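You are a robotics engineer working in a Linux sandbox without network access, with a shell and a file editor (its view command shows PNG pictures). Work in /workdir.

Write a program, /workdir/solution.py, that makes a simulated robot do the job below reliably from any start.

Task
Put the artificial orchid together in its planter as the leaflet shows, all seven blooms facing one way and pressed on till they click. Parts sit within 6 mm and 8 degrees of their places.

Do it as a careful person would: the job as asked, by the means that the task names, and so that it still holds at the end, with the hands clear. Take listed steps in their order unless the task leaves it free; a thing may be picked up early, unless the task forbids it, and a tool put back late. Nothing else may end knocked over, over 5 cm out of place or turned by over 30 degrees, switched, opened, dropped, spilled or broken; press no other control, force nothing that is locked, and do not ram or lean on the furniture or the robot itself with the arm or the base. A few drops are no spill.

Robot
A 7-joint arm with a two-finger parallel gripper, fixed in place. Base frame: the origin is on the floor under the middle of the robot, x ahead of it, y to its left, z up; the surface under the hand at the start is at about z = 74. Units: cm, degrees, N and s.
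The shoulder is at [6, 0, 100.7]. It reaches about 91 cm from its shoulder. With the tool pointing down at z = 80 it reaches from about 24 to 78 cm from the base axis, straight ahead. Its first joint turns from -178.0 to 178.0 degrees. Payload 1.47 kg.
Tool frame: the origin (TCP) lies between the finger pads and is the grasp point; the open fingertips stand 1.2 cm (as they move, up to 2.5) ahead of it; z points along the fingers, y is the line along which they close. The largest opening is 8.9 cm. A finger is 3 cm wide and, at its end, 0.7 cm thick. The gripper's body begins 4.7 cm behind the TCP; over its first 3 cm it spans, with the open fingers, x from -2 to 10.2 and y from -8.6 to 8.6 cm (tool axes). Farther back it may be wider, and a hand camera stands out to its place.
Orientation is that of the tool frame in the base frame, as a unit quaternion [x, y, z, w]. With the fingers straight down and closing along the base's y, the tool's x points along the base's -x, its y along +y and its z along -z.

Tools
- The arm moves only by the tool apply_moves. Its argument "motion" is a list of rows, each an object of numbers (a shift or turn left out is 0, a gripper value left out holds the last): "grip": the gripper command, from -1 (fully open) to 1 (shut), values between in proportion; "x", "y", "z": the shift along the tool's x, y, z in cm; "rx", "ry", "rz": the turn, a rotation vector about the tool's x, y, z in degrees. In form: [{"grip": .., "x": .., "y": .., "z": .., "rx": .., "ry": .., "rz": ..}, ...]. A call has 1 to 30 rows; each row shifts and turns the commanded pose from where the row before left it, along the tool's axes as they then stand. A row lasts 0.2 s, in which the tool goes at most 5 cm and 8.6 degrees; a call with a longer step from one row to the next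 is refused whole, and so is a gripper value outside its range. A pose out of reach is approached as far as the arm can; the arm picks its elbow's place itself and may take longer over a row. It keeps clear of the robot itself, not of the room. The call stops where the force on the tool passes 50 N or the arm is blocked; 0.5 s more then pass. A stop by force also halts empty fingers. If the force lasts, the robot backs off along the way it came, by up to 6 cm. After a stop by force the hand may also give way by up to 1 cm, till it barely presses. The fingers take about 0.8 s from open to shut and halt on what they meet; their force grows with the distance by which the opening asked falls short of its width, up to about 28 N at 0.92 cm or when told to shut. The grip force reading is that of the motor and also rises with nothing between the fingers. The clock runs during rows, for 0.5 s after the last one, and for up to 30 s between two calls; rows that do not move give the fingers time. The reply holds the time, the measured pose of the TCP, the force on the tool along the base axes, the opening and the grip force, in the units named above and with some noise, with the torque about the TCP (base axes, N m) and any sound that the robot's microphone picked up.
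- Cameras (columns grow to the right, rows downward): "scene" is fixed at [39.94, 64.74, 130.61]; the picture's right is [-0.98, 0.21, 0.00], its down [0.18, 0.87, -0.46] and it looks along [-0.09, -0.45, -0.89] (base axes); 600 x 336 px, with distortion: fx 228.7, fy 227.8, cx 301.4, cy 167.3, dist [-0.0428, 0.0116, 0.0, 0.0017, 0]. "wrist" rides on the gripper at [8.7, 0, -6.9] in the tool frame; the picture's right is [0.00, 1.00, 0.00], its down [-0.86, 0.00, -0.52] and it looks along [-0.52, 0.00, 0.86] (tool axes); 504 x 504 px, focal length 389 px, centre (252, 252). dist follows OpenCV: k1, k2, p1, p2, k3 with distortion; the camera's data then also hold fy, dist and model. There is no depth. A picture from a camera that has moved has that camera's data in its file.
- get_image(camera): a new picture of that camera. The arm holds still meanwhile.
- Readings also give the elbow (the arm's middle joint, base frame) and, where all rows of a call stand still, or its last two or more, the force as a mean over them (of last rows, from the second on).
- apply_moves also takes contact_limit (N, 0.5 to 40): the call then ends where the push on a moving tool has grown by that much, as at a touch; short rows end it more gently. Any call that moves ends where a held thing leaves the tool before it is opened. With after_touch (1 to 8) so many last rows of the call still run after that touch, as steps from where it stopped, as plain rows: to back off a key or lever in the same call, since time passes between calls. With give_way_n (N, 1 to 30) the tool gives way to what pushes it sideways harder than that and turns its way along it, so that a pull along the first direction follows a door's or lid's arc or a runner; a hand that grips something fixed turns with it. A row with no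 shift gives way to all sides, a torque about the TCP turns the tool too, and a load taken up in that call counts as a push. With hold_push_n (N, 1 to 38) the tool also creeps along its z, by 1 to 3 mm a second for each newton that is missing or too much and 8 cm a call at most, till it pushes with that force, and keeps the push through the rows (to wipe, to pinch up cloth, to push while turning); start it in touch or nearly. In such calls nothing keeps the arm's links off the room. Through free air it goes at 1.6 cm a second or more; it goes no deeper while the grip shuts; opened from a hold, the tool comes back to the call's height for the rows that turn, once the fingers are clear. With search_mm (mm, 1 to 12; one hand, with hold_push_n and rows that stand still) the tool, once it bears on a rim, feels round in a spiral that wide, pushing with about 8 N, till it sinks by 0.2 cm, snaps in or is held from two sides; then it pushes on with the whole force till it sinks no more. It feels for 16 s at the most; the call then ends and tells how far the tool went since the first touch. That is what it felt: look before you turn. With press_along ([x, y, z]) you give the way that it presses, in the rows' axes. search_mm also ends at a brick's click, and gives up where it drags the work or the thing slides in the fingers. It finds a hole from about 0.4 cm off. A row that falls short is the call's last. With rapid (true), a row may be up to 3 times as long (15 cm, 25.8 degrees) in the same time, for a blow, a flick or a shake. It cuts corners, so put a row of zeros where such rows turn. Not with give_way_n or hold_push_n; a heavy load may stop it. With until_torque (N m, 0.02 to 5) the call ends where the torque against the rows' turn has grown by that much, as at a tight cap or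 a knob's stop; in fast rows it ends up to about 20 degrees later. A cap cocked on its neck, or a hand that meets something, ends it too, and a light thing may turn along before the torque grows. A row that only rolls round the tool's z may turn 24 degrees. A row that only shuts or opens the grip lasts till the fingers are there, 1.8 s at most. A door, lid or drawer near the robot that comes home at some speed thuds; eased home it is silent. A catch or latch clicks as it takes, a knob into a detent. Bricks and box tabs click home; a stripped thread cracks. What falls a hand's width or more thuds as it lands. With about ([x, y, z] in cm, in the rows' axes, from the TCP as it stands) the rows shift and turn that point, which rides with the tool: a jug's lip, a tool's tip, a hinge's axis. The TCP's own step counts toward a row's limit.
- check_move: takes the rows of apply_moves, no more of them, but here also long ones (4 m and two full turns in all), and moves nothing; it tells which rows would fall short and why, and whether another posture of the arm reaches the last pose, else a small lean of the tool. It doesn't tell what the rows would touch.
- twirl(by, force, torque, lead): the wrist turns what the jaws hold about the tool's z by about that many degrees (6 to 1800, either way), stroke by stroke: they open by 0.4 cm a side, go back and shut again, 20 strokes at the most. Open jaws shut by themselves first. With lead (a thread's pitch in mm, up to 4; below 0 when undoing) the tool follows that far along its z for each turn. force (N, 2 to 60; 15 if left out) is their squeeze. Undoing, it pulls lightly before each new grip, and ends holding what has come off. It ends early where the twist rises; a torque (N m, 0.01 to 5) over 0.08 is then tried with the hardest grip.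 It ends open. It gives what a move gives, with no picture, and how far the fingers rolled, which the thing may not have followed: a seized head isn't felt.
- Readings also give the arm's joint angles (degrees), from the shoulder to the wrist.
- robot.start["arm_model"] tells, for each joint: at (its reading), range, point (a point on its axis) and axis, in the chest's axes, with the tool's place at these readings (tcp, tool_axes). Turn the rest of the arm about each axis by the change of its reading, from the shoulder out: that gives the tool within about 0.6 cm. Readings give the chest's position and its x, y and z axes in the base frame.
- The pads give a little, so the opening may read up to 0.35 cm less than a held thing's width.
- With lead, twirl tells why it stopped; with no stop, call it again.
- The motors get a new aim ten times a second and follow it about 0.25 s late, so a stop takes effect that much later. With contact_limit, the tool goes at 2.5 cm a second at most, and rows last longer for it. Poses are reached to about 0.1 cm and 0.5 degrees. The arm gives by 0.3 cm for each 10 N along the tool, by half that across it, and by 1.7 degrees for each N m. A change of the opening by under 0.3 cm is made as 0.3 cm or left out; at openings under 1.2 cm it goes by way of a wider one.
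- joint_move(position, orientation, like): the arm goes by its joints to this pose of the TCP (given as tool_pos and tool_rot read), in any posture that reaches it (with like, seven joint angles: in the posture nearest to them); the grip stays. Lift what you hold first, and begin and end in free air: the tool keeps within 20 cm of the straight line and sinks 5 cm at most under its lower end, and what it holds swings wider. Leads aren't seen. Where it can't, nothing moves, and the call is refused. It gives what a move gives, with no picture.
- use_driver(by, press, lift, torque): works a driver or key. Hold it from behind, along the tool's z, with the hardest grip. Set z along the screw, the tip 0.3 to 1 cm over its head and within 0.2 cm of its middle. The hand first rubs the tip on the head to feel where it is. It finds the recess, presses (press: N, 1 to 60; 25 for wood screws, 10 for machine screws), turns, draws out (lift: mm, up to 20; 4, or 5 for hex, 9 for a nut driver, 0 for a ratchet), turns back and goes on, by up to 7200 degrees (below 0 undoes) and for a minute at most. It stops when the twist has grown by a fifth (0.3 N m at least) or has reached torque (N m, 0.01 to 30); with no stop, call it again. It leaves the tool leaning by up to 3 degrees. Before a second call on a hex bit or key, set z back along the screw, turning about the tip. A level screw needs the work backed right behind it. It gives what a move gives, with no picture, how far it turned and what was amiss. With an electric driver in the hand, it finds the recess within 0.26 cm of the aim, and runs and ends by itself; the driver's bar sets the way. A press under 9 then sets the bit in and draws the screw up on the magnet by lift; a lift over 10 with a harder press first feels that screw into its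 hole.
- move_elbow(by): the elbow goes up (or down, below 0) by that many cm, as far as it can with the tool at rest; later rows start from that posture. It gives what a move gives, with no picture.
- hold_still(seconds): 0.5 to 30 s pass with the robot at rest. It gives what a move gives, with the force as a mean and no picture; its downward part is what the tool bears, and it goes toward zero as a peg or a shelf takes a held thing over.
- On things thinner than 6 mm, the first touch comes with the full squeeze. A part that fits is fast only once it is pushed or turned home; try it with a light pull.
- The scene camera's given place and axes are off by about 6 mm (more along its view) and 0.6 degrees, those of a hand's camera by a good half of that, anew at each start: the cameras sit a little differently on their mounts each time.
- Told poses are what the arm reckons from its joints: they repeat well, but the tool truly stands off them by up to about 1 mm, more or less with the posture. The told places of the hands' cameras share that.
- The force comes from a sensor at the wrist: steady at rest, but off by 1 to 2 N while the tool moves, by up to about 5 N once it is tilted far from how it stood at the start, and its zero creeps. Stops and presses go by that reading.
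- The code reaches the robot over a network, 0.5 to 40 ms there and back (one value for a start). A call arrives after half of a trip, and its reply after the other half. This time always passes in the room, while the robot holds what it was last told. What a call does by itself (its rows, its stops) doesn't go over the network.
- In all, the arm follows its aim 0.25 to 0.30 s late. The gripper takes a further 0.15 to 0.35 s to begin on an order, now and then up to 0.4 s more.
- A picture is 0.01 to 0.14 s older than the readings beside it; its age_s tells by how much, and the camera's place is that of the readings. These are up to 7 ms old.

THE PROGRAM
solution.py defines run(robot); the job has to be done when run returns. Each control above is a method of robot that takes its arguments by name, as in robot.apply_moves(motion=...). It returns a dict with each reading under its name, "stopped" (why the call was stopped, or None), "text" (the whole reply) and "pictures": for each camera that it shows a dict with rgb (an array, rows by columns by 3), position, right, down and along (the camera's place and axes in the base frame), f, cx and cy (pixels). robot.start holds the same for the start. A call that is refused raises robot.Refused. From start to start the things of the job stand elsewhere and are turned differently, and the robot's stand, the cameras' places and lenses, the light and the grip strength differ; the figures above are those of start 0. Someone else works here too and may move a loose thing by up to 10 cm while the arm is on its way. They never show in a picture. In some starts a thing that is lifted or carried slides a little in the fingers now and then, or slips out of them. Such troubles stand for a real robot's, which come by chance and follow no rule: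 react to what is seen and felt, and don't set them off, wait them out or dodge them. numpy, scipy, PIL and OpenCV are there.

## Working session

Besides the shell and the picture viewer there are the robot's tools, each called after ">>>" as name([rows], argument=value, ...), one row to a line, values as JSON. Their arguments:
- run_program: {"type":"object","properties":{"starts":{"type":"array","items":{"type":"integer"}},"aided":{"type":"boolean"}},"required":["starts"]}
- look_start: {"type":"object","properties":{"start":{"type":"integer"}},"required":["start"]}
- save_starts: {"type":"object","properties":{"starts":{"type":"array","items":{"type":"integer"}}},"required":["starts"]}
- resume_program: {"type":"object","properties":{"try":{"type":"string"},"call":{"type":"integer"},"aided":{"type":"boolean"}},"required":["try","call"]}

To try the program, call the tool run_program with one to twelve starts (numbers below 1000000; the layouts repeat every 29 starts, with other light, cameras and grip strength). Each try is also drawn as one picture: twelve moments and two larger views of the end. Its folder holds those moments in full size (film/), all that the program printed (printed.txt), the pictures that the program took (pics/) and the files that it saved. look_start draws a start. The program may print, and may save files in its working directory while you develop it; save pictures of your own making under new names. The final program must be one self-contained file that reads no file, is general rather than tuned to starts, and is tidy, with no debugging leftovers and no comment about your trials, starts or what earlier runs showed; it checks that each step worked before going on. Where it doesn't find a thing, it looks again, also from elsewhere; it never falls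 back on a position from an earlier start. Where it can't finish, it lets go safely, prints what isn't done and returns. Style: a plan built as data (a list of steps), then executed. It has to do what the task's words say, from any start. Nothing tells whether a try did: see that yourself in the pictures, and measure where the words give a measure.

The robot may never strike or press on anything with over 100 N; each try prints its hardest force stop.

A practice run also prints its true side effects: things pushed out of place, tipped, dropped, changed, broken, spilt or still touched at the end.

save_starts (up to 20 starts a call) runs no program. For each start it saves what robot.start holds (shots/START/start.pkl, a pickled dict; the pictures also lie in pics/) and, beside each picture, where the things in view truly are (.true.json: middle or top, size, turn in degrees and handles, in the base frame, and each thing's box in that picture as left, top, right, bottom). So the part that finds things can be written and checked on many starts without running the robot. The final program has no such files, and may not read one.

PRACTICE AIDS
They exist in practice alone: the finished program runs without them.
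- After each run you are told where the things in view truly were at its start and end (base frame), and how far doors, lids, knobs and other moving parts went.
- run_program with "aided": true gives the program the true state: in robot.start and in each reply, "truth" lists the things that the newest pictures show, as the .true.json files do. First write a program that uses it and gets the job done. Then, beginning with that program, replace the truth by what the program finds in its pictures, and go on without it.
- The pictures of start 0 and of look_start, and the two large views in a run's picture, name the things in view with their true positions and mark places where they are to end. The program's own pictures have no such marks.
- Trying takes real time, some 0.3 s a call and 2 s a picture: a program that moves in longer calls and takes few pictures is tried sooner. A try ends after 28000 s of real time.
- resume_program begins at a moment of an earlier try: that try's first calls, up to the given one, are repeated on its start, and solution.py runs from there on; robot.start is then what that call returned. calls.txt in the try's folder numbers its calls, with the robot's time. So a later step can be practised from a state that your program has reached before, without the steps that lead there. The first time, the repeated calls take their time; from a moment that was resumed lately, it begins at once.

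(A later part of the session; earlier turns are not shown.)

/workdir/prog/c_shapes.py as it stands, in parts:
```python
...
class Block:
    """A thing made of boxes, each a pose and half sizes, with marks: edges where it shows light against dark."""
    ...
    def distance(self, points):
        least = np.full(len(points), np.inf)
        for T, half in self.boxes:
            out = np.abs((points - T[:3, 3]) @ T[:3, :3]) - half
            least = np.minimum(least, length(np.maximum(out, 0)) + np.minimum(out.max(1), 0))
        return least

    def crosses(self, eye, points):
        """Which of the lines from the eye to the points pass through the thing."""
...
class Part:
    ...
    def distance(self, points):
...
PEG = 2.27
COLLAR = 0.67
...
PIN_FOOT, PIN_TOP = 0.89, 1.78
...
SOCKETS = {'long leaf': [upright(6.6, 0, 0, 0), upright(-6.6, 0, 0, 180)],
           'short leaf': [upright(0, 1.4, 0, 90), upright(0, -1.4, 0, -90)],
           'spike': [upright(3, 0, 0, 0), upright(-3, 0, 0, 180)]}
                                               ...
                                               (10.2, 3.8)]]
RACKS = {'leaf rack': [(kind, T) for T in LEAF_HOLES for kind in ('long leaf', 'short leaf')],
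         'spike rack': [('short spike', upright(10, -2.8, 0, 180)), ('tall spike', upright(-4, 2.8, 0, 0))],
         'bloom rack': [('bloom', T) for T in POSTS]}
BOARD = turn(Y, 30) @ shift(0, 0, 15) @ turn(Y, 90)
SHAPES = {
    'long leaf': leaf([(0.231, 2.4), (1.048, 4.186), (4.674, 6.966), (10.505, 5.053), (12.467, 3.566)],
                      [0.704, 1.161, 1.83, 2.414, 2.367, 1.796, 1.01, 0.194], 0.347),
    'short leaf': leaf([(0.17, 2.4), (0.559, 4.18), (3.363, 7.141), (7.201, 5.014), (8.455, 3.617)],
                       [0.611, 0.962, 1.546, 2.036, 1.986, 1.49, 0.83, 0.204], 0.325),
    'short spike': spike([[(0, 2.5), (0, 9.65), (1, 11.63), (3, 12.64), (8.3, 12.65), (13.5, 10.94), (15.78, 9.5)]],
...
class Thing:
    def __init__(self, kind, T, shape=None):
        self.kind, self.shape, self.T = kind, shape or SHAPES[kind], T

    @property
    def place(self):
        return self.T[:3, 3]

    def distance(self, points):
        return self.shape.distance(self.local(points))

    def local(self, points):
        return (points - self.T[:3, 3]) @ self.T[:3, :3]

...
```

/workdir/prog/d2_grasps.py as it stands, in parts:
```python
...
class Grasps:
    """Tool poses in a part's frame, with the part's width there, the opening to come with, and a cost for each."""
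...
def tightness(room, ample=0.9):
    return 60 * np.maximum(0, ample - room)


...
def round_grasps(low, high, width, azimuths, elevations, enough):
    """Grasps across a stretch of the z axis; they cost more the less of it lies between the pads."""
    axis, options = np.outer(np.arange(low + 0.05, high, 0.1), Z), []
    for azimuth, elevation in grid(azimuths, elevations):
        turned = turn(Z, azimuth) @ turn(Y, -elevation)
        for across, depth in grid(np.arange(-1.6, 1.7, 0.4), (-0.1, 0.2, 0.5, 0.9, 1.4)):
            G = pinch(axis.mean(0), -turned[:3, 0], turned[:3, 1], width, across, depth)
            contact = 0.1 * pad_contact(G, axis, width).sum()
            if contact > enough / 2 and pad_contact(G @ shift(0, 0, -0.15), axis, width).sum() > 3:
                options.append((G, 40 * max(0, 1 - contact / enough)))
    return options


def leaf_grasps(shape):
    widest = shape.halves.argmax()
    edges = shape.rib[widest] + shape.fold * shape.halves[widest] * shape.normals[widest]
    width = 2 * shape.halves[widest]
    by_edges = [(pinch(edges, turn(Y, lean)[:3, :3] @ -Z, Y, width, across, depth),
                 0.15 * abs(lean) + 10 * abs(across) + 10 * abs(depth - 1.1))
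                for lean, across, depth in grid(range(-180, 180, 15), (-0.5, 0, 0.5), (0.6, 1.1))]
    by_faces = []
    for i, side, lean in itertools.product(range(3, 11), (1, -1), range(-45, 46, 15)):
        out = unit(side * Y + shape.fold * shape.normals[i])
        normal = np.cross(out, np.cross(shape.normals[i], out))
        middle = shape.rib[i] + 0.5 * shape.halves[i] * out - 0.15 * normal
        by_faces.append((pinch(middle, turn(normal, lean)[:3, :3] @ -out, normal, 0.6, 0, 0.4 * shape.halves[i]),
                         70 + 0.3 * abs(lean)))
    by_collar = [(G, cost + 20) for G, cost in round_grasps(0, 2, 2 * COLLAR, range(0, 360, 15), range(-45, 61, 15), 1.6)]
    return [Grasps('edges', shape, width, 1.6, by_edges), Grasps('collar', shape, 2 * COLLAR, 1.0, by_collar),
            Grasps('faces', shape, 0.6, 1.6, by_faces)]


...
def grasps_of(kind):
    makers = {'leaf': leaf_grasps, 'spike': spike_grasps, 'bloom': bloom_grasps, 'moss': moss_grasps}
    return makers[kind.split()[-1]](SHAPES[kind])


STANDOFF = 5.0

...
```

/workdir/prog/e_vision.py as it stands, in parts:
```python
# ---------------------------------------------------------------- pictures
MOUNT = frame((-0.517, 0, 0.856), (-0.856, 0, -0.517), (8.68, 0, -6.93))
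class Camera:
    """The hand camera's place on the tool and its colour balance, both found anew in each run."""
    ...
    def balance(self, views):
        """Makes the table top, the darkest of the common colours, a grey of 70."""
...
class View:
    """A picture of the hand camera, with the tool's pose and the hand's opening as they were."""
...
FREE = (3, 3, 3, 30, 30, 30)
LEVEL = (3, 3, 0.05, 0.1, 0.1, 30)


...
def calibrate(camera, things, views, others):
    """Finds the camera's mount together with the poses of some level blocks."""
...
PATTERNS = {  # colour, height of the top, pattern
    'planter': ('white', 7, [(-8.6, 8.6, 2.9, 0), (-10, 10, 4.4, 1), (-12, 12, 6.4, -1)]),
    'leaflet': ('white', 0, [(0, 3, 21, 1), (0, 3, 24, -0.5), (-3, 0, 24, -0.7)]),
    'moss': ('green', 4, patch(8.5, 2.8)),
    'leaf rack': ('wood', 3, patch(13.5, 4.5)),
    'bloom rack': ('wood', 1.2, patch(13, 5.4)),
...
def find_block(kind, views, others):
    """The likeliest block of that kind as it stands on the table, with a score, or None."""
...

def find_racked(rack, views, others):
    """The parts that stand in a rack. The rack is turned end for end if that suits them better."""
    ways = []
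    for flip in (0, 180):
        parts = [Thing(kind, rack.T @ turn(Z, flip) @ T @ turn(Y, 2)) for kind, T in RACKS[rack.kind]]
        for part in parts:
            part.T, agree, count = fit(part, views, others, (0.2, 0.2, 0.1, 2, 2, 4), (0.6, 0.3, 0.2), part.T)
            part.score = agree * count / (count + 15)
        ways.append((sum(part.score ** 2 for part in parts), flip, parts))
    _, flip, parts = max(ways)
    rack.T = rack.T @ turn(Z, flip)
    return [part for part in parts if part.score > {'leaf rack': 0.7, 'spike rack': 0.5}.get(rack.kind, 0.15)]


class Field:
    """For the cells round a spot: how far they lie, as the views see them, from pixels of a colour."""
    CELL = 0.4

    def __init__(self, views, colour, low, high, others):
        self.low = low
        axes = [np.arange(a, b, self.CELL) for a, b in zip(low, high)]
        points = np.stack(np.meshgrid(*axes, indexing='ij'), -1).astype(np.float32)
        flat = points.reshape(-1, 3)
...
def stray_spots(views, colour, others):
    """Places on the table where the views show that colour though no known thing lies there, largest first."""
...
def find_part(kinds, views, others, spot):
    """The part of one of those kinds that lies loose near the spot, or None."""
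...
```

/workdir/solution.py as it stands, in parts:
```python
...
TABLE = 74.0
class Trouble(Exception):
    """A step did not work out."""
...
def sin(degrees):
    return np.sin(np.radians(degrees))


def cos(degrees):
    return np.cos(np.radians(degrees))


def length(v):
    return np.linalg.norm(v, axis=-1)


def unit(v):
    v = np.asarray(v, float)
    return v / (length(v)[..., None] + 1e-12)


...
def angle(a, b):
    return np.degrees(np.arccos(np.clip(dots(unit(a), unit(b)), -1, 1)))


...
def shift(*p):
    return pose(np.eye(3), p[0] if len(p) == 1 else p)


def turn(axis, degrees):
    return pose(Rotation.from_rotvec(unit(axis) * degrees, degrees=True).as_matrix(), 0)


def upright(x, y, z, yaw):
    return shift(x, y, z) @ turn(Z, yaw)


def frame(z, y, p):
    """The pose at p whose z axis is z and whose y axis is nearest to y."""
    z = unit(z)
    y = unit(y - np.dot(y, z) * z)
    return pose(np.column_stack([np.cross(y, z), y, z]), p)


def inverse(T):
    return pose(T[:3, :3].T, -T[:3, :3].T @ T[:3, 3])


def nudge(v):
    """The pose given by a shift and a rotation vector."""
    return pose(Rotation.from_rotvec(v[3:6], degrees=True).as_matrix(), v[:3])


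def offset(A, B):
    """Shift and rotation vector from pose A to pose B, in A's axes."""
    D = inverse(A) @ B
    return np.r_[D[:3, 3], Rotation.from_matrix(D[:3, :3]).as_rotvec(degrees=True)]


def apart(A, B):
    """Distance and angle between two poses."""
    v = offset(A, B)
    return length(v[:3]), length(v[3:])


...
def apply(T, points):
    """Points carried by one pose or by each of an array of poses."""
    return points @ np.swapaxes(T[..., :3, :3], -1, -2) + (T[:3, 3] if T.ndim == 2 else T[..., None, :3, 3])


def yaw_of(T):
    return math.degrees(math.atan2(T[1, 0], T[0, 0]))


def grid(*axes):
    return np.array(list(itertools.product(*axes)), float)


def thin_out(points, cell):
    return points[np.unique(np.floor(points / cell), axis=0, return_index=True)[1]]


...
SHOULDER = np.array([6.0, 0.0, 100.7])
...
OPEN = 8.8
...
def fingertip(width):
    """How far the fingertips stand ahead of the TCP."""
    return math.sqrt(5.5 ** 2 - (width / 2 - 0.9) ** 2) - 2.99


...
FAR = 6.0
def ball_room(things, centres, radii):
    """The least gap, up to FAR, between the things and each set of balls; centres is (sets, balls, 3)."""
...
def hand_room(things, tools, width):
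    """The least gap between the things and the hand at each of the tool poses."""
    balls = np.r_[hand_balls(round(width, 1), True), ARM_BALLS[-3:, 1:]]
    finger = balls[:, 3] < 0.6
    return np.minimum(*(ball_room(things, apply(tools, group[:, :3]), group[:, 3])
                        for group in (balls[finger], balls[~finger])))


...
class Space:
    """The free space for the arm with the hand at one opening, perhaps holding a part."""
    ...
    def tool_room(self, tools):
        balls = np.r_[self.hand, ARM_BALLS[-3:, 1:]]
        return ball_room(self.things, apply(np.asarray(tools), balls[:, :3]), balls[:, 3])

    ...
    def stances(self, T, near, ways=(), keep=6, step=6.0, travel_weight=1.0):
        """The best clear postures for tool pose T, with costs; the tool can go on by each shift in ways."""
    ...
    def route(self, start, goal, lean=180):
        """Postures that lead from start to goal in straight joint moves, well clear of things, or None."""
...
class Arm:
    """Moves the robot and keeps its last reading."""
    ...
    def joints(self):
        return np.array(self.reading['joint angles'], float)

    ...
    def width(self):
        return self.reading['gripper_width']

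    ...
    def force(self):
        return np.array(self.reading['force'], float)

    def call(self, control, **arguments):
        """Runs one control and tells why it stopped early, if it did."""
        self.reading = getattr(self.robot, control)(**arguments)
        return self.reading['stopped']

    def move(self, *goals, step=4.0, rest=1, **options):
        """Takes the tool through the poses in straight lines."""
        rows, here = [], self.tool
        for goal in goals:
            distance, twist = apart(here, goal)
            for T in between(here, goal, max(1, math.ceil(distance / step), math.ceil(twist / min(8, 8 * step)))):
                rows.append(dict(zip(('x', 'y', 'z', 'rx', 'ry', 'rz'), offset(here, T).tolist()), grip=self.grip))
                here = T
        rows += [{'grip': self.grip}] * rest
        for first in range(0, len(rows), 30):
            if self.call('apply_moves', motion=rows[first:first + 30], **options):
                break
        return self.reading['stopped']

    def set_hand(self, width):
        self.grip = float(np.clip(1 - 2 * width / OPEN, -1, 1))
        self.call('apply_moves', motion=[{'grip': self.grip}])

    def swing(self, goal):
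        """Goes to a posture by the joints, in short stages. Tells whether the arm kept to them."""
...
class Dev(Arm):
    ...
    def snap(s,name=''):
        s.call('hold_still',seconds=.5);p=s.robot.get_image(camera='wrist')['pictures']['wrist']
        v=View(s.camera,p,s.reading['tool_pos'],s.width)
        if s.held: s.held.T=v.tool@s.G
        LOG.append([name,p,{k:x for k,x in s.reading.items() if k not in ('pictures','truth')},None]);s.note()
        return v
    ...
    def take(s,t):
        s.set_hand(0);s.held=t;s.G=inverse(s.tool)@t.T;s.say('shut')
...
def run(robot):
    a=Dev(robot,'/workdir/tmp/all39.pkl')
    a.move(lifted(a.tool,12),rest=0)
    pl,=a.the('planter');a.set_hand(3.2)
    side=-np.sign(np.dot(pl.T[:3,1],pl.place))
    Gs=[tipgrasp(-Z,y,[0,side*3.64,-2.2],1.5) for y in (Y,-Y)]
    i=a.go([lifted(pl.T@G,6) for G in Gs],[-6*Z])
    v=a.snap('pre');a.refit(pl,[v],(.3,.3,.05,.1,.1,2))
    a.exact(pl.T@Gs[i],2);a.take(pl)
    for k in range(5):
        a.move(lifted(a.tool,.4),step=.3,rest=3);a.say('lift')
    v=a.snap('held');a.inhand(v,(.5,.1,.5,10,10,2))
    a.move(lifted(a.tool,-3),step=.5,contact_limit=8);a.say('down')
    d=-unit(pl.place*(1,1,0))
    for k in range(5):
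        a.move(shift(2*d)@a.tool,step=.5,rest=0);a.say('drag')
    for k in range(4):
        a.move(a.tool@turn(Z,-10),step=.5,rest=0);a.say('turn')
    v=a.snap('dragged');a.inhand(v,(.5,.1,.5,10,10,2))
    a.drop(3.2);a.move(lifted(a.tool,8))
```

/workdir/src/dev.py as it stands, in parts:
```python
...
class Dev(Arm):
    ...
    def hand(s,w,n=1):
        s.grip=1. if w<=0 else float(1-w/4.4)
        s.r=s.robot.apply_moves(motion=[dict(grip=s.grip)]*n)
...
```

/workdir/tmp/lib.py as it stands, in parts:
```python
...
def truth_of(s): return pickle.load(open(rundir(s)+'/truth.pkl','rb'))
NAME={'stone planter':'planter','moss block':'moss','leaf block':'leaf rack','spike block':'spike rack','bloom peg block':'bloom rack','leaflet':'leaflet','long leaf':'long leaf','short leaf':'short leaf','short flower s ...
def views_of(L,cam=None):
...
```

View /workdir/start0/pics/000_scene.png

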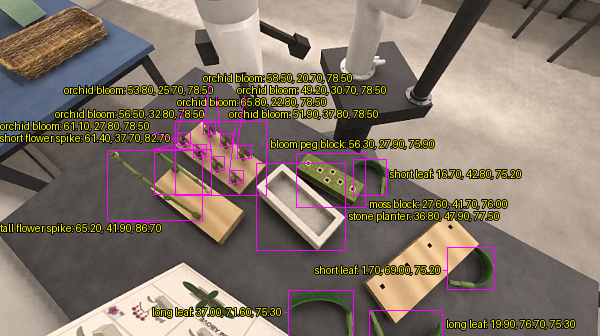

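```bash
cd /workdir; python - <<'EOF'
import re
p='prog/c_shapes.py';s=open(p).read()
s=s.replace("""        self.kind, self.shape, self.T = kind, shape or SHAPES[kind], T
""","""        self.kind, self.shape, self.T = kind, shape or SHAPES[kind], T
        self.seat, self.score, self.examined, self.failures = None, 0, False, 0

    @property
    def sort(self):
        return self.kind.split()[-1]

    @property
    def base(self):
        return self.seat and self.seat.base
""")
s+='''

class Seat:
    """A place for a part on another thing."""

    def __init__(self, base, local):
        self.base, self.local = base, local

    @property
    def T(self):
        return self.base.T @ self.local
'''
open(p,'w').write(s)

p='prog/d2_grasps.py';s=open(p).read()
i=s.index('STANDOFF = 5.0')
s=s[:i]+'''STANDOFF = {'moss': 5.0, 'leaf': 4.5, 'spike': 4.5, 'bloom': 3.0}


def raised(T, height):
    return shift(0, 0, height) @ T


def backed(T, distance):
    return T @ shift(0, 0, -distance)


def clearance_costs(things, tools, opening, standoff):
    """Costs for having the hand at each of the tool poses, and for leaving them upwards or backwards."""
    lean = angle(tools[:, :3, 2], -Z)
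    room = np.where(lean < 97, FAR, 0)
    for move, share in [(backed, 0)] + list(itertools.product((backed, raised), (0.3, 0.6, 1))):
        ok = room > 0.15
        room[ok] = np.minimum(room[ok], hand_room(things, move(tools[ok], share * standoff), opening))
    return np.where(room > 0.15, tightness(room) + 0.2 * lean + 0.6 * np.maximum(0, lean - 60), np.inf)


def blindness(shape, poses):
    """Costs for grasps from which the camera has a poor view of an upright part's foot."""
    cameras = poses @ MOUNT
    eyes, sights = cameras[:, :3, 3], cameras[:, :3, 2]
    lines = eyes[:, None] - (eyes - 4 * unit(eyes))[:, None] * np.linspace(0, 1, 30)[:, None]
    hidden = shape.distance(lines.reshape(-1, 3)).reshape(len(eyes), 30).min(1) < 0.25
    return 30 * hidden + 1.5 * np.maximum(0, angle(sights, -Z) - 40) + 3 * np.maximum(0, angle(sights, -eyes) - 25)


def pick_ways(tool, standoff):
    """Where the tool waits before a pick, and its shifts from there."""
    return backed(tool, standoff), [standoff * tool[:3, 2], standoff * Z]


def place_ways(tool, standoff):
    return raised(tool, standoff), [-standoff * Z, -standoff * tool[:3, 2]]


class Transfer:
    """A way to take a part and set it on a seat."""

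    def __init__(self, part, family, grasp, seat, cost):
        self.part, self.family, self.grasp, self.seat, self.cost = part, family, grasp, seat, cost


def cheapest(transfers):
    return min(filter(None, transfers), key=lambda transfer: transfer.cost, default=None)


def plan_transfer(part, seats, others, near, held=None):
    """The best way to take the part to one of the seats, or None. held is the transfer under way, if any."""
    standoff, space, known, best = STANDOFF[part.sort], Space(others, 4), {}, None

    def reach_cost(tool, ways):
        key = (ways, tuple((tool[:3, :3] * 10).round().flat), tuple((tool[:3, 3] / 1.5).round()))
        if key not in known:
            start, shifts = ways(tool, standoff)
            known[key] = 0.5 * min(space.stances(start, near, shifts, travel_weight=0.1)[1], default=np.inf)
        return known[key]

    for family in [held.family] if held else grasps_of(part.kind):
        poses, costs = held.grasp[None] if held else family.poses, np.zeros(1)
        if not held:
            if best and best.cost < family.costs.min() + 60:
                continue
            costs = family.costs + clearance_costs(others, part.T @ poses, family.opening, standoff)
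            poses, costs = poses[np.isfinite(costs)], costs[np.isfinite(costs)]
            if not len(poses):
                continue
            costs = costs + blindness(part.shape, poses)
        options, budget = [], len(known) + 250
        for seat in seats:
            total = costs + clearance_costs(others, seat.T @ poses, family.opening, standoff)
            options += [Transfer(part, family, poses[i], seat, total[i]) for i in np.flatnonzero(np.isfinite(total))]
        for option in sorted(options, key=lambda option: option.cost):
            if (best and option.cost > best.cost - 10) or len(known) > budget:
                break
            option.cost += 0 if held else reach_cost(part.T @ option.grasp, pick_ways)
            if np.isfinite(option.cost):
                option.cost += reach_cost(option.seat.T @ option.grasp, place_ways)
            if option.cost < (best.cost if best else np.inf):
                best, budget = option, min(budget, len(known) + 40)
    return best
'''
s=s.replace("""    by_collar = [(G, cost + 20) for G, cost in round_grasps(0, 2, 2 * COLLAR, range(0, 360, 15), range(-45, 61, 15), 1.6)]
    return [Grasps('edges', shape, width, 1.6, by_edges), Grasps('collar', shape, 2 * COLLAR, 1.0, by_collar),
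            Grasps('faces', shape, 0.6, 1.6, by_faces)]""","""    by_collar = round_grasps(0, 2, 2 * COLLAR, range(0, 360, 15), range(-45, 61, 15), 1.6)
    return [Grasps('edges', shape, width, 1.6, by_edges), Grasps('faces', shape, 0.6, 1.6, by_faces),
            Grasps('collar', shape, 2 * COLLAR, 1.0, [(G, cost + 70) for G, cost in by_collar])]""")
s=s.replace("grid(np.arange(-1.6, 1.7, 0.4), (-0.1, 0.2, 0.5, 0.9, 1.4))","grid(np.arange(-1.5, 1.6, 0.5), (0.1, 0.5, 1.1))")
open(p,'w').write(s)

p='prog/e_vision.py';s=open(p).read()
i=s.index('def find_racked');j=s.index('class Field')
s=s[:i]+'''def find_racked(rack, views, others, flips):
    """The parts that stand in a rack. The rack is turned by whichever of the flips suits them best."""
    ways = []
    for flip in flips:
        parts = []
        for kind, local in RACKS[rack.kind]:
            part = Thing(kind, rack.T @ turn(Z, flip) @ local @ turn(Y, 2))
            if all(length(part.place - other.place) > 1.5 for other in others if other.base is rack):
                part.T, agree, count = fit(part, views, others, SEATED, (0.6, 0.3, 0.2), part.T)
                part.score, part.seat = agree * count / (count + 15), Seat(rack, local)
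                parts.append(part)
        ways.append((sum(part.score ** 2 for part in parts), flip, parts))
    _, flip, parts = max(ways)
    rack.T = rack.T @ turn(Z, flip)
    return [part for part in parts if part.score > {'leaf rack': 0.7, 'spike rack': 0.5}.get(rack.kind, 0.15)]


'''+s[j:]
s=s.replace("LEVEL = (3, 3, 0.05, 0.1, 0.1, 30)","LEVEL = (3, 3, 0.05, 0.1, 0.1, 30)\nSEATED = (0.2, 0.2, 0.1, 2, 2, 4)")
open(p,'w').write(s)
EOF
cat > prog/g_bench.py <<'EOF'


# ---------------------------------------------------------------- keeping track of the things
STOCK = {'long leaf': 2, 'short leaf': 2, 'short spike': 1, 'tall spike': 1, 'bloom': 7}
SWEEP = ([(52, azimuth, 130, 55) for azimuth in (-48, -16, 16, 48, 80)]  # the eye's radius, azimuth and height; the
         + [(75, azimuth, 124, 67) for azimuth in (64, 32, 0, -32)])     # radius at which it looks at the table
UNKNOWN = Block((shift(75, 0, 88), (50, 120, 14)), (shift(0, 80, 88), (40, 50, 14)))
IN_HAND = (0.3, 0.05, 0.3, 2, 10, 2)


def polar(radius, azimuth, z):
    return np.array([radius * cos(azimuth), radius * sin(azimuth), z])


class Bench:
    """What is known of the things on the table, with the looks and moves that keep it true."""

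    def __init__(self, robot):
        self.arm, self.camera = Arm(robot), Camera()
        self.things = [Thing('room', np.eye(4))]
        self.carried = None  # the transfer whose part is in the hand
        self.sweeps, self.calibrated = 0, False

    @property
    def held(self):
        return self.carried and self.carried.part

    def every(self, kind):
        return [thing for thing in self.things if thing.kind == kind]

    def the(self, kind):
        if not self.every(kind):
            raise Trouble(f'the {kind} is not to be seen')
        return self.every(kind)[0]

    def besides(self, *left_out):
        return [thing for thing in self.things if thing not in left_out]

    def family(self, base):
        """A thing with all that sits on it."""
        return [base] + [thing for child in self.things if child.base is base for thing in self.family(child)]

    def relocate(self, thing, T):
        change = T @ inverse(thing.T)
        for member in self.family(thing.base if thing.kind == 'moss' and thing.base else thing):
            member.T = change @ member.T

    def forget(self, thing):
        self.things = self.besides(*self.family(thing))

    # ---- moving
    def space(self, extra=()):
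        load = self.held and apply(inverse(self.carried.grasp), self.held.shape.skin)
        return Space(self.besides(self.held) + list(extra), self.arm.width, load)

    def go(self, tools, ways=(), margin=0.0, extra=()):
        """Takes the tool to whichever of the poses is easiest to get to. Tells whether there was one."""
        space, tools, options = self.space(extra), np.array(tools), []
        for tool in tools[space.tool_room(tools) > margin] if margin else tools:
            options += zip(*space.stances(tool, self.arm.joints, ways, keep=3, step=12.0 if margin else 4.0))
        for goal, _ in sorted(options, key=lambda option: option[1])[:5]:
            path = space.route(self.arm.joints, goal)
            arrived = path and all(self.arm.swing(posture) for posture in path)
            self.check_grip()
            if arrived:
                return True
        return False

    def move(self, *tools, **options):
        stopped = self.arm.move(*tools, **options)
        self.check_grip()
        return stopped

    def check_grip(self):
        """Raises Trouble if the part has left the hand."""
        if self.held:
            self.held.T = self.arm.tool @ inverse(self.carried.grasp)
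            if self.arm.width < 0.08:
                part, self.carried = self.held, None
                self.forget(part)
                raise Trouble(f'the {part.kind} slipped out of the hand')

    # ---- looking
    def picture(self):
        self.arm.call('hold_still', seconds=0.5)
        self.check_grip()
        picture = self.arm.robot.get_image(camera='wrist')['pictures']['wrist']
        view = View(self.camera, picture, self.arm.reading['tool_pos'], self.arm.width)
        if self.held:
            self.held.T = view.tool @ inverse(self.carried.grasp)
            view.load = [Thing(self.held.kind, self.held.T)]
        return view

    def look(self, point, count=2, distance=22):
        """Close views of a point from different sides."""
        if not self.held:
            self.arm.set_hand(OPEN)
        views = []
        screens = [thing for thing in self.things if isinstance(thing.shape, Block) and thing.distance(point[None]) > 1]
        for further, tilt in ((0, 25), (6, 25), (6, 45), (14, 25), (14, 45)):
            while len(views) < count:
                eyes = [point + (distance + further) * polar(sin(tilt), azimuth, cos(tilt)) for azimuth in range(0, 360, 30)]
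                tools = [frame(point - eye, -Z, eye) @ turn(X, -6) @ inverse(MOUNT) for eye in eyes
                         if all(angle(eye - point, view.T[:3, 3] - point) > 40 for view in views)
                         and not any(t.shape.crosses(t.local(eye), t.local(point[None])) for t in screens)]
                if not tools or not self.go(tools, margin=3):
                    break
                views.append(self.picture())
        return views

    def track(self, thing, views, reaches=(0.6, 0.3, 0.15, 0.1), enough=0.5):
        """Corrects a thing's pose by the views. Tells whether they show it there; None if they can't."""
        if isinstance(thing.shape, Block):
            spread, pivot = (0.5, 0.5, 0.05, 0.2, 0.2, 2), thing.T
        else:
            spread, pivot = (SEATED, thing.T) if thing.seat else ((1, 1, 0.2, 5, 5, 10), None)
        T, agree, count = fit(thing, views, self.things, spread, reaches, pivot)
        if count < 15:
            return None
        if agree < enough * (0.5 if thing.kind == 'bloom' else 1):
            return False
        self.relocate(thing, T)
        return True

    def track_hold(self, view):
        """Finds how the part lies in the fingers now. Tells whether the view shows it."""
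        part = self.held
        pivot = view.tool @ shift(0, 0, fingertip(self.arm.width) - 1)
        best_T, best, _ = fit(part, [view], self.things, (1e-3,) * 6, (0.1,), pivot)
        best += 0.04
        for change in [np.eye(4)] + [turn(Y, a) for a in (10, -10, 20, -20, 32, -32)] + [
                shift(x, 0, z) for x, z in ((0, 0.8), (0.8, 0), (-0.8, 0), (0, -0.8))]:
            trial = Thing(part.kind, pivot @ change @ inverse(pivot) @ part.T)
            T, agree, count = fit(trial, [view], self.besides(part), IN_HAND, (0.6, 0.3, 0.15, 0.1), pivot)
            if agree * count / (count + 3) > best:
                best_T, best = T, agree
            if best > 0.75:
                break
        if best > 0.4:
            part.T = view.load[0].T = best_T
            self.carried.grasp = inverse(best_T) @ view.tool
        return best > 0.4

    def examine(self, part):
        """Looks closely at a loose part."""
        views = self.look(part.middle)
        if not self.track(part, views, (1.0, 0.6, 0.3, 0.15), 0.6):
            self.forget(part)
            raise Trouble(f'the {part.kind} is not where it was')
        part.examined = True

    # ---- finding everything
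    def sweep(self):
        """Views of the whole table; each sweep takes them from slightly other places."""
        unknown = [] if self.held else [Thing('unknown', np.eye(4), UNKNOWN)]
        if not self.held:
            self.arm.set_hand(OPEN)
        if not self.sweeps:
            self.move(raised(self.arm.tool, 117 - self.arm.tool[2, 3]), rest=0)
        aside, views = (0, 10, -10)[self.sweeps % 3], []
        for radius, azimuth, height, aim in SWEEP if self.arm.joints[0] < 16 else SWEEP[4::-1] + SWEEP[:4:-1]:
            eye, target = polar(radius, azimuth + aside, height), polar(aim, azimuth + aside, TABLE)
            tools = [frame(target - eye, X, eye) @ turn(Z, roll) @ inverse(MOUNT) for roll in range(0, 360, 45)]
            if self.go(tools, margin=2, extra=unknown if not self.sweeps else ()):
                views.append(self.picture())
        self.sweeps += 1
        if len(views) < 3:
            raise Trouble('the arm cannot get a view of the table')
        return views

    def survey(self):
        """Looks over the whole table, and finds what has moved or is missing."""
        views = self.sweep()
        if not self.calibrated:
            self.start_afresh(views)
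        else:
            self.recheck(views)
        self.find_blocks(views)
        self.find_parts(views)
        if not self.calibrated:
            blocks = [self.the('planter'), self.the('moss')]
            near = self.look(blocks[1].place)
            if not self.track(blocks[1], near):
                raise Trouble('the moss is not where it was')
            calibrate(self.camera, blocks, views + near, self.things)
            self.calibrated = blocks[1].examined = True

    def start_afresh(self, views):
        self.things = self.every('room')
        self.camera.balance(views)
        for kind in ('planter', 'moss'):
            self.things += filter(None, [find_block(kind, views, self.things)])
            self.the(kind)
            calibrate(self.camera, self.things[1:], views, self.things)

    def recheck(self, views):
        """Follows the blocks that have moved, and forgets the parts that are gone."""
        for thing in self.besides(self.held, self.the('room')):
            if isinstance(thing.shape, Block) and not thing.base and not self.track(thing, views):
                found = find_block(thing.kind, views, self.besides(*self.family(thing)))
                if found and thing.kind == 'planter':
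                    self.relocate(thing, min(found.T, found.T @ turn(Z, 180), key=lambda T: apart(T, thing.T)[1]))
                elif thing.kind != 'planter':
                    self.forget(thing)
        for thing in self.besides(self.held):
            if isinstance(thing.shape, Part) and (not thing.base or thing.base.kind in RACKS):
                if not self.track(thing, views, (0.6, 0.3, 0.2), 0.35 if thing.seat else 0.55):
                    self.forget(thing)

    def find_blocks(self, views):
        while True:
            found = [find_block(kind, views, self.things) for kind in PATTERNS if not self.every(kind)]
            if not any(found):
                return
            self.things.append(max(filter(None, found), key=lambda block: block.score))

    def missing(self):
        return [kind for kind, count in STOCK.items() if len(self.every(kind)) < count]

    def find_parts(self, views):
        for rack in [thing for thing in self.things if thing.kind in RACKS]:
            if any(kind in self.missing() for kind, _ in RACKS[rack.kind]):
                flips = (0,) if rack.examined else (0, 180)
                for part in sorted(find_racked(rack, views, self.things, flips), key=lambda part: -part.score):
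                    if part.kind in self.missing():
                        self.things.append(part)
                rack.examined = True
        for sort, colour in (('leaf', 'green'), ('spike', 'green'), ('bloom', 'pink')):
            tried = []
            while len(tried) < 4:
                kinds = [kind for kind in self.missing() if kind.endswith(sort)]
                spots = [spot for spot in stray_spots(views, colour, self.things) if kinds
                         and all(length(spot - other) > 3 for other in tried)]
                if not spots:
                    break
                part = find_part(kinds, views, self.things, spots[0])
                if part:
                    self.things.append(part)
                else:
                    tried.append(spots[0])
EOF
cat > prog/h_job.py <<'EOF'


# ---------------------------------------------------------------- the job
JOINTS = {  # how deep a part goes in, the push that means a touch, and the offsets from which its seat is sighted
    'moss': (2.57, 6, [(0, 7, 5), (0, 0, 3.3)]),
    'leaf': (PEG, 2.5, [(0, 0, 4.5), (0, 0, 3.0), (0, 0, 2.6)]),
    'spike': (PEG, 2.5, [(0, 0, 4.5), (0, 0, 3.0), (0, 0, 2.6)]),
    'bloom': (PIN_TOP - PIN_FOOT, 2.5, [(0, 0, 3), (0, 0, 2), (0, 0, 1.25)]),
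}
MOSS_HEIGHT = 1.43
FACING = {'short spike': 90, 'tall spike': -90}
TRIES = [(0, 0), (0, 0), (0.12, 0), (-0.12, 0), (0, 0.12), (0, -0.12)]


def strain(moss, socket):
    """By how much the pins would be out of easy reach with the short spike in that socket of the moss."""
    pins = np.concatenate([apply(moss @ SOCKETS['spike'][i], SHAPES[kind].seats)
                           for kind, i in (('short spike', socket), ('tall spike', 1 - socket))]) - SHOULDER
    return np.maximum(0, np.hypot(length(pins[:, :2]) - 7.6, pins[:, 2] + 29.5) - 62.4).sum()


class Job(Bench):
    """The steps of the assembly. Each one checks its outcome and raises Trouble if that is not as it should be."""

    def vacant(self, seats):
        return [seat for seat in seats if all(length(thing.place - seat.T[:3, 3]) > 1.2
                                              for thing in self.things if thing.base is seat.base)]

    def seats(self, kind, base):
        """The seats that the next part of that kind may take."""
        if kind == 'moss':
            return self.vacant([Seat(base, upright(0, 0, MOSS_HEIGHT, yaw)) for yaw in (0, 180)])
        if kind == 'bloom':
            pins = sorted(base.shape.seats, key=lambda pin: pin[2])
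            return self.vacant([Seat(base, upright(*pin, FACING[base.kind])) for pin in pins])[:1]
        if kind == 'short spike':
            strains = np.array([strain(base.T, socket) for socket in (0, 1)])
            return [Seat(base, T) for T, cost in zip(SOCKETS['spike'], strains) if cost < strains.min() + 1]
        return self.vacant([Seat(base, T) for T in SOCKETS.get(kind, SOCKETS['spike'])])

    def stands(self, part):
        """The places in the racks where a part can wait to be gripped anew."""
        seats = [Seat(rack, local @ turn(Z, yaw)) for rack in self.things if rack.kind in RACKS
                 for local in {T.tobytes(): T for kind, T in RACKS[rack.kind]
                               if (kind == 'bloom') == (part.kind == 'bloom')}.values()
                 for yaw in (0, 90, 180, 270) if part.kind != 'moss']
        points = thin_out(part.shape.skin, 0.8)
        return [seat for seat in seats if ball_room(self.besides(part, seat.base), apply(seat.T, points)[None],
                                                    np.zeros(len(points)))[0] > 0.8]

    # ---- planning
    def plan(self, part, seats):
        transfer = plan_transfer(part, seats, self.besides(part), self.arm.joints, self.carried)
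        if transfer:
            transfer.cost += 40 * part.failures
        return transfer

    def plan_by_way_of_rack(self, part, seats):
        """A transfer to a stand from which the part can go on to one of the seats; the cost is that of both."""
        stands = self.stands(part)
        for _ in range(5):
            first = self.plan(part, stands)
            if not first:
                return None
            onward = plan_transfer(Thing(part.kind, first.seat.T), seats, self.besides(part), self.arm.joints)
            if onward:
                first.cost += onward.cost + 30
                return first
            stands.remove(first.seat)
        return None

    def choose(self, kind, seats):
        """The next transfer that brings a part of that kind nearer to one of the seats."""
        parts = [self.held] if self.held else [part for part in self.every(kind) if not part.base or part.base.kind in RACKS]
        if not parts:
            raise Trouble(f'no {kind} is to be seen')
        for part in parts:
            if not (part.seat or part.examined or self.held):
                self.examine(part)
        best = None
        for part in sorted(parts, key=lambda part: (part.failures, length(part.place - SHOULDER))):
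            if not best or best.cost > 80:
                best = cheapest([best, self.plan(part, seats)])
        for part in parts:
            if not best or best.cost > 300:
                best = cheapest([best, self.plan_by_way_of_rack(part, seats)])
        if not best:
            raise Trouble(f'the hand has no way to put a {kind} in its place')
        return best

    # ---- handling
    def pick(self, transfer):
        part, family, standoff = transfer.part, transfer.family, STANDOFF[transfer.part.sort]
        part.failures += 1
        self.arm.set_hand(family.opening)
        start, ways = pick_ways(part.T @ transfer.grasp, standoff)
        if not self.go([start], ways):
            raise Trouble(f'the arm cannot get to the {part.kind}')
        view = self.picture()
        if part.base and part.base.kind in RACKS:
            self.track(part.base, [view])
        if self.track(part, [view]) is False:
            raise Trouble(f'the {part.kind} is not where it was')
        tool = part.T @ transfer.grasp
        self.move(backed(tool, 0.8 * standoff), step=1, rest=0)
        if self.move(tool, step=0.5, contact_limit=4) and apart(self.arm.tool, tool)[0] > 0.4:
            self.move(backed(tool, standoff), step=1)
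            part.examined = False
            raise Trouble(f'the fingers met something beside the {part.kind}')
        self.arm.set_hand(0)
        part.examined = False
        if not max(0.08, family.width - 0.6) < self.arm.width < family.width + 0.6:
            self.arm.set_hand(family.opening)
            self.move(backed(tool, standoff), step=1)
            raise Trouble(f'the fingers did not close on the {part.kind}')
        x, _, z, _, lean, _ = offset(tool, self.arm.tool)
        transfer.grasp = transfer.grasp @ nudge([x, 0, z, 0, lean, 0])
        self.carried, part.seat = transfer, None
        self.move(raised(self.arm.tool, standoff), step=1)
        self.track_hold(self.picture())
        part.failures -= 1

    def tool_for(self, seat, *shifted):
        """The tool pose that has the held part so far off its seat."""
        return seat.T @ shift(*shifted) @ self.carried.grasp

    def sight(self, seat):
        """Takes the held part's and its base's poses from one picture."""
        view = self.picture()
        self.track_hold(view)
        if self.track(seat.base, [view]) is False:
            raise Trouble(f'the {seat.base.kind} is not where it was')

    def place(self, seat):
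        part = self.held
        depth, touch, offsets = JOINTS[part.sort]
        ways = place_ways(self.tool_for(seat, 0, 0, 0), STANDOFF[part.sort])[1]
        x, y, z = offsets[0]
        if not self.go([self.tool_for(seat, x, side * y, z) for side in ((1, -1) if y else (1,))], ways):
            raise Trouble(f'the arm cannot bring the {part.kind} to its place')
        self.sight(seat)
        for above in offsets[1:-1]:
            self.move(self.tool_for(seat, *above), step=1)
            self.sight(seat)
        for x, y in TRIES:
            self.move(self.tool_for(seat, *offsets[-1]), step=1)
            self.sight(seat)
            self.move(self.tool_for(seat, x, y, offsets[-1][2] - 0.1), step=0.3)
            self.move(self.tool_for(seat, x, y, -0.1), step=0.3, contact_limit=touch)
            if self.push_home(seat, depth):
                return self.release(seat)
            self.move(raised(self.arm.tool, offsets[-1][2] - offset(seat.T, part.T)[2]), step=0.5)
        self.move(raised(self.arm.tool, 2), step=1)
        raise Trouble(f'the {part.kind} does not go into its place')

    def push_home(self, seat, depth):
        """Tells whether the part has entered its seat and could be pushed to the bottom of it."""
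        part = self.held
        if offset(seat.T, part.T)[2] > depth - 0.35:
            return False
        if part.kind == 'bloom' and seat.base.sort == 'spike':
            return self.click_on()
        self.track_hold(self.picture())
        miss = offset(seat.T, part.T)
        if 0.25 < miss[2] < depth - 0.35 and length(miss[:2]) < 0.4:
            self.move(self.tool_for(seat, 0, 0, -0.1), step=0.2, contact_limit=8)
            self.track_hold(self.picture())
            miss = offset(seat.T, part.T)
        return miss[2] < 0.35 and length(miss[:2]) < 0.4

    def click_on(self):
        """Presses the bloom down bit by bit till it clicks, and eases off."""
        start, zero = self.arm.tool, self.arm.force
        for depth in np.arange(0.15, 1.8, 0.15):
            self.move(raised(self.arm.tool, -0.15), rest=2)
            if 'snap' in self.arm.reading['text'] or 'click' in self.arm.reading['text']:
                self.move(start, step=0.2)
                return True
            if self.arm.force[2] - zero[2] > 24:
                break
        return False

    def release(self, seat):
        part, opening = self.held, self.carried.family.opening
        self.carried, part.seat = None, seat
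        self.arm.set_hand(opening)
        self.move(backed(self.arm.tool, STANDOFF[part.sort]), step=1)
        part.T = seat.T
        if self.track(part, [self.picture()]) is False or apart(part.T, seat.T) > (0.5, 0):
            raise Trouble(f'the {part.kind} does not sit in its place')

    # ---- steps
    def fit_parts(self, kind, base, count):
        """Fits parts of a kind to the base till it has so many."""
        while sum(part.base is self.the(base) for part in self.every(kind)) < count:
            seats = self.seats(kind, self.the(base))
            if not self.held:
                self.pick(self.choose(kind, seats))
                if self.carried.seat not in seats:
                    seats = [self.carried.seat]
            self.place(self.choose(kind, seats).seat)

    def draw_nearer(self):
        """Slides the planter towards the robot if the spikes' pins would be out of reach."""


PLAN = [
    (Job.fit_parts, 'moss', 'planter', 1),
    (Job.fit_parts, 'long leaf', 'moss', 2),
    (Job.fit_parts, 'short leaf', 'moss', 2),
    (Job.draw_nearer,),
    (Job.fit_parts, 'short spike', 'moss', 1),
    (Job.fit_parts, 'bloom', 'short spike', 3),
    (Job.fit_parts, 'tall spike', 'moss', 1),
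    (Job.fit_parts, 'bloom', 'tall spike', 4),
]


def run(robot):
    job, unsure = Job(robot), True
    for step, *arguments in PLAN:
        for _ in range(3):
            try:
                if unsure:
                    job.survey()
                step(job, *arguments)
                unsure = False
                break
            except Trouble as trouble:
                unsure = True
                print(trouble)
        else:
            return
EOF
cat > src/log.py <<'EOF'


import pickle, time, traceback, sys
_L={'pics':[],'depth':0,'job':None,'on':0};_F=open('log.txt','w')
def note(*a):
    j=_L['job'];print('%6.1f'%(j.arm.reading['time_s'] if j else 0),' '*_L['depth'],*a,file=_F,flush=True)
def _d(x):
    if isinstance(x,Thing): return x.kind+str(x.place.round(1).tolist()).replace(' ','')
    if isinstance(x,Seat): return 'seat:'+x.base.kind+str(x.local[:3,3].round(1).tolist()).replace(' ','')+'%.0f'%yaw_of(x.local)
    if isinstance(x,Transfer): return f"<{_d(x.part)} {x.family.name} lean {angle((x.part.T@x.grasp)[:3,2],-Z):.0f}/{angle((x.seat.T@x.grasp)[:3,2],-Z):.0f} {_d(x.seat)} cost {x.cost:.0f}>"
    if isinstance(x,(list,tuple)): return '[%d]'%len(x)
    if isinstance(x,np.ndarray): return ''
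    if isinstance(x,View): return ''
    return str(x)
def _state():
    j=_L['job'];return (j.camera.mount,j.camera.gain,[(t.kind,t.T.copy()) for t in j.things])
def _wrap(cls,name,quiet=False):
    f=getattr(cls,name,None)
    if f is None: return
    def g(s,*a,**k):
        _L['job']=s;t0=time.process_time()
        if not quiet: note(name,*map(_d,a))
        _L['depth']+=1
        try: r=f(s,*a,**k)
        except Trouble as e:
            if not getattr(e,'told',0): note('TROUBLE',e);e.told=1
            raise
        finally: _L['depth']-=1
        dt=time.process_time()-t0
        if quiet==1 or (quiet==2 and not r): note(name,*map(_d,a),'->',_d(r),'(%.0fs)'%dt if dt>2 else '')
        return r
    setattr(cls,name,g)
_fit=fit
def fit(thing,views,others,*a,**k):
    r=_fit(thing,views,others,*a,**k)
    if _L['on']: _L['fits'].append((round(float(r[1]),2),int(r[2])))
    return r
def _wrapfit(name):
    f=getattr(Bench,name)
    def g(s,*a,**k):
        t=s.held if name=='track_hold' else a[0];T=t.T.copy();_L['on']=1;_L['fits']=[]
        try: r=f(s,*a,**k)
        finally: _L['on']=0
        F=_L['fits'];note(' #%d'%(len(_L['pics'])-1),name,t.kind,r,F[0] if len(F)==1 else (F[0],max(F[1:]),len(F)),(t.place-T[:3,3]).round(2),offset(T,t.T)[3:].round(1),_err(t))
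        if _L['pics']: _L['pics'][-1][3]=_state()
        return r
    setattr(Bench,name,g)
_NAME={'stone planter':'planter','moss block':'moss','leaf block':'leaf rack','spike block':'spike rack','bloom peg block':'bloom rack','short flower spike':'short spike','tall flower spike':'tall spike','orchid bloom':'bloom'}
def _err(t):
    c=apply(t.T,(t.shape.hull.min(0)+t.shape.hull.max(0))/2)
    D=[c-x['centre'] for x in _L.get('truth') or () if isinstance(x,dict) and _NAME.get(x['name'],x['name'])==t.kind]
    return 'err '+str(min(D,key=length).round(1)) if D else ''
_wrapfit('track');_wrapfit('track_hold')
for n in ('survey','examine','pick','place','release','draw_nearer','click_on','fit_parts','audit','let_go','recover','search','put_down'): _wrap(Job,n)
for n in ('plan','plan_by_way_of_rack','choose','push_home','missing_'): _wrap(Job,n,1)
for n in ('go',): _wrap(Job,n,2)
_pic=Bench.picture
def _picture(s):
    _L['job']=s;v=_pic(s);p=_L['last']
    _L['pics'].append([sys._getframe(1).f_code.co_name,{k:x for k,x in p.items() if k!='rgb'},{k:x for k,x in s.arm.reading.items() if k not in ('pictures','truth')},_state(),_L.get('truth'),_L['calls']])
    return v
Bench.picture=_picture
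_move=Bench.move
def _mv(s,*T,**k):
    r=_move(s,*T,**k)
    if k.get('contact_limit') or k.get('give_way_n') or k.get('rest')==2:
        note('  move',k.get('contact_limit',''),'left',(T[-1][:3,3]-s.arm.tool[:3,3]).round(2),'F',s.arm.force,'w',s.arm.width,'STOP' if r else '')
    return r
Bench.move=_mv
class _Robot:
    def __init__(s,r): s.r=r;s.start=r.start;s.Refused=r.Refused;_L['calls']=0
    def __getattr__(s,n):
        def g(**k):
            try: r=getattr(s.r,n)(**k)
            except s.r.Refused as e: note('REFUSED',n,str(e)[:200]);raise
            _L['calls']+=1
            if n=='get_image': _L['last']=r['pictures'][k['camera']];_L['truth']=r.get('truth')
            else:
                x=[l[:160] for l in r['text'].split('\n') if l.startswith('heard')]
                if x or (r['stopped'] and not k.get('contact_limit')): note('  !!',n,'call',_L['calls'],r['stopped'],x,'F',r['force'],'w',r['gripper_width'])
                if n=='apply_moves' and len(k['motion'])==1 and k['motion'][0]=={'grip':1.0}: note('  shut w',r['gripper_width'],'F',r['force'])
            return r
        return g
_run=run
PLAN=[(getattr(Job,f.__name__),*a) for f,*a in PLAN]
def run(robot):
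    try: _run(_Robot(robot))
    except Exception: note(traceback.format_exc());print(traceback.format_exc()[-400:])
    finally:
        note('END cpu %.0f'%time.process_time(),[(t.kind,t.base.kind) for t in _L['job'].things if t.base and t.base.kind not in RACKS].__len__())
        pickle.dump(_L['pics'],open('pics.pkl','wb'))
EOF
cat > mk.sh <<'EOF'
cd /workdir; cat prog/*.py src/log.py > solution.py; python -c "import ast;ast.parse(open('solution.py').read())"
EOF
sh mk.sh; ls runs/026_start39; ls runs/026_start39/pics | head -3; head -5 runs/026_start39/calls.txt
```

```text
calls.txt
ex.pkl
film
film.png
pics
printed.txt
solution.py
000_scene.json
000_scene.png
000_wrist.json
1 1.2 s apply_moves
2 2.9 s apply_moves
3 11.0 s joint_move
4 12.0 s hold_still
5 12.1 s get_image
```

>>> run_program(starts=[35,44], aided=true)

```text
start 35: the program ran to its end; ended at 498 s after 433 calls; force stops 0; side effects: orchid leaf4 is still touched; picture: runs/027_start35/film.png
truly, at the start (base frame, cm): stone planter middle [47.6, 7.5, 77.5], turned 62.0 degrees; moss block middle [32.8, 9.2, 76.0], turned -97.0 degrees; long leaf middle [67.8, 32.7, 75.3], turned -12.0 degrees; long leaf middle [47.7, 34.2, 78.7], turned 81.0 degrees; short leaf middle [28.3, 43.3, 75.2], turned 104.0 degrees; short leaf middle [31.3, 19.9, 75.2], turned -152.0 degrees; short flower spike middle [50.1, -19.2, 82.7], turned -101.0 degrees; tall flower spike middle [55.7, -19.9, 86.7], turned -101.0 degrees; orchid bloom middle [38.8, -11.5, 78.5], turned -90.0 degrees; orchid bloom middle [38.8, -18.3, 78.5], turned -90.0 degrees; orchid bloom middle [38.9, -25.1, 78.5], turned -90.0 degrees; orchid bloom middle [38.9, -31.9, 78.5], turned -90.0 degrees;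 orchid bloom middle [32.0, -14.9, 78.5], turned -90.0 degrees; orchid bloom middle [32.1, -21.7, 78.5], turned -90.0 degrees; orchid bloom middle [32.1, -28.5, 78.5], turned -90.0 degrees; bloom peg block middle [35.3, -21.7, 75.9], turned -90.0 degrees
truly, at the end (base frame, cm): stone planter middle [47.6, 7.5, 77.5], turned 62.0 degrees; moss block middle [47.6, 7.5, 80.4], turned 63.0 degrees; long leaf middle [53.4, 18.7, 84.2], turned 63.0 degrees; long leaf middle [41.8, -3.7, 84.2], turned -117.0 degrees; short leaf middle [42.8, 10.0, 84.2], turned 153.0 degrees; short leaf middle [39.5, 57.3, 112.7], turned 128.0 degrees; short flower spike middle [50.1, -19.2, 82.7], turned -101.0 degrees; tall flower spike middle [55.7, -19.9, 86.7], turned -101.0 degrees; orchid bloom middle [38.8, -11.5, 78.5], turned -90.0 degrees; orchid bloom middle [38.8, -18.3, 78.5], turned -90.0 degrees; orchid bloom middle [38.9, -25.1, 78.5], turned -90.0 degrees; orchid bloom middle [38.9, -31.9, 78.5], turned -90.0 degrees; orchid bloom middle [32.0, -14.9, 78.5], turned -90.0 degrees; orchid bloom middle [32.1, -21.7, 78.5], turned -90.0 degrees; orchid bloom middle [32.1, -28.5, 78.5], turned -90.0 degrees
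the short leaf does not go into its place
the leaf rack is not where it was
the hand has no way to put a short leaf in its place

start 44: the program ran to its end; ended at 545 s after 485 calls; force stops 0; side effects: orchid leaf3 is still touched; picture: runs/027_start44/film.png
truly, at the start (base frame, cm): stone planter middle [57.9, 4.4, 77.5], turned 9.0 degrees; moss block middle [33.3, -5.2, 76.0], turned 97.0 degrees; long leaf middle [56.4, 37.8, 75.3], turned -141.0 degrees; long leaf middle [56.9, 22.8, 78.7], turned 82.0 degrees; short leaf middle [32.2, 23.6, 75.2], turned 9.0 degrees; short leaf middle [47.7, 41.1, 78.2], turned 103.0 degrees; short flower spike middle [58.0, -21.7, 82.7], turned -78.0 degrees; tall flower spike middle [63.4, -20.2, 86.7], turned -78.0 degrees; orchid bloom middle [47.7, -22.2, 78.5], turned -91.0 degrees; orchid bloom middle [47.7, -29.0, 78.5], turned -91.0 degrees; orchid bloom middle [47.6, -35.8, 78.5], turned -91.0 degrees; orchid bloom middle [47.5, -42.6, 78.5], turned -91.0 degrees; orchid bloom middle [40.9, -25.5, 78.5], turned -91.0 degrees; orchid bloom middle [40.8, -32.3, 78.5], turned -91.0 degrees; orchid bloom middle [40.7, -39.1, 78.5], turned -91.0 degrees; leaf block middle [52.7, 19.3, 75.5], turned -98.0 degrees
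truly, at the end (base frame, cm): stone planter middle [57.9, 4.4, 77.5], turned 9.0 degrees; moss block middle [57.9, 4.4, 80.4], turned -171.0 degrees; long leaf middle [70.3, 6.4, 84.2], turned 9.0 degrees; long leaf middle [45.4, 2.3, 84.2], turned -171.0 degrees; short leaf middle [55.3, 11.1, 88.3], turned 97.0 degrees; short leaf middle [47.7, 41.1, 78.2], turned 103.0 degrees; short flower spike middle [58.0, -21.7, 82.7], turned -78.0 degrees; tall flower spike middle [63.4, -20.2, 86.7], turned -78.0 degrees; orchid bloom middle [47.7, -22.2, 78.5], turned -91.0 degrees; orchid bloom middle [47.7, -29.0, 78.5], turned -91.0 degrees; orchid bloom middle [47.6, -35.8, 78.5], turned -91.0 degrees; orchid bloom middle [47.5, -42.6, 78.5], turned -91.0 degrees; orchid bloom middle [40.9, -25.5, 78.5], turned -91.0 degrees; orchid bloom middle [40.8, -32.3, 78.5], turned -91.0 degrees; orchid bloom middle [40.7, -39.1, 78.5], turned -91.0 degrees; leaf block middle [52.7, 19.3, 75.5], turned -98.0 degrees
the arm cannot bring the moss to its place
no long leaf is to be seen
the long leaf is not where it was
the arm cannot bring the short leaf to its place
the short leaf does not go into its place
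the moss is not where it was
```

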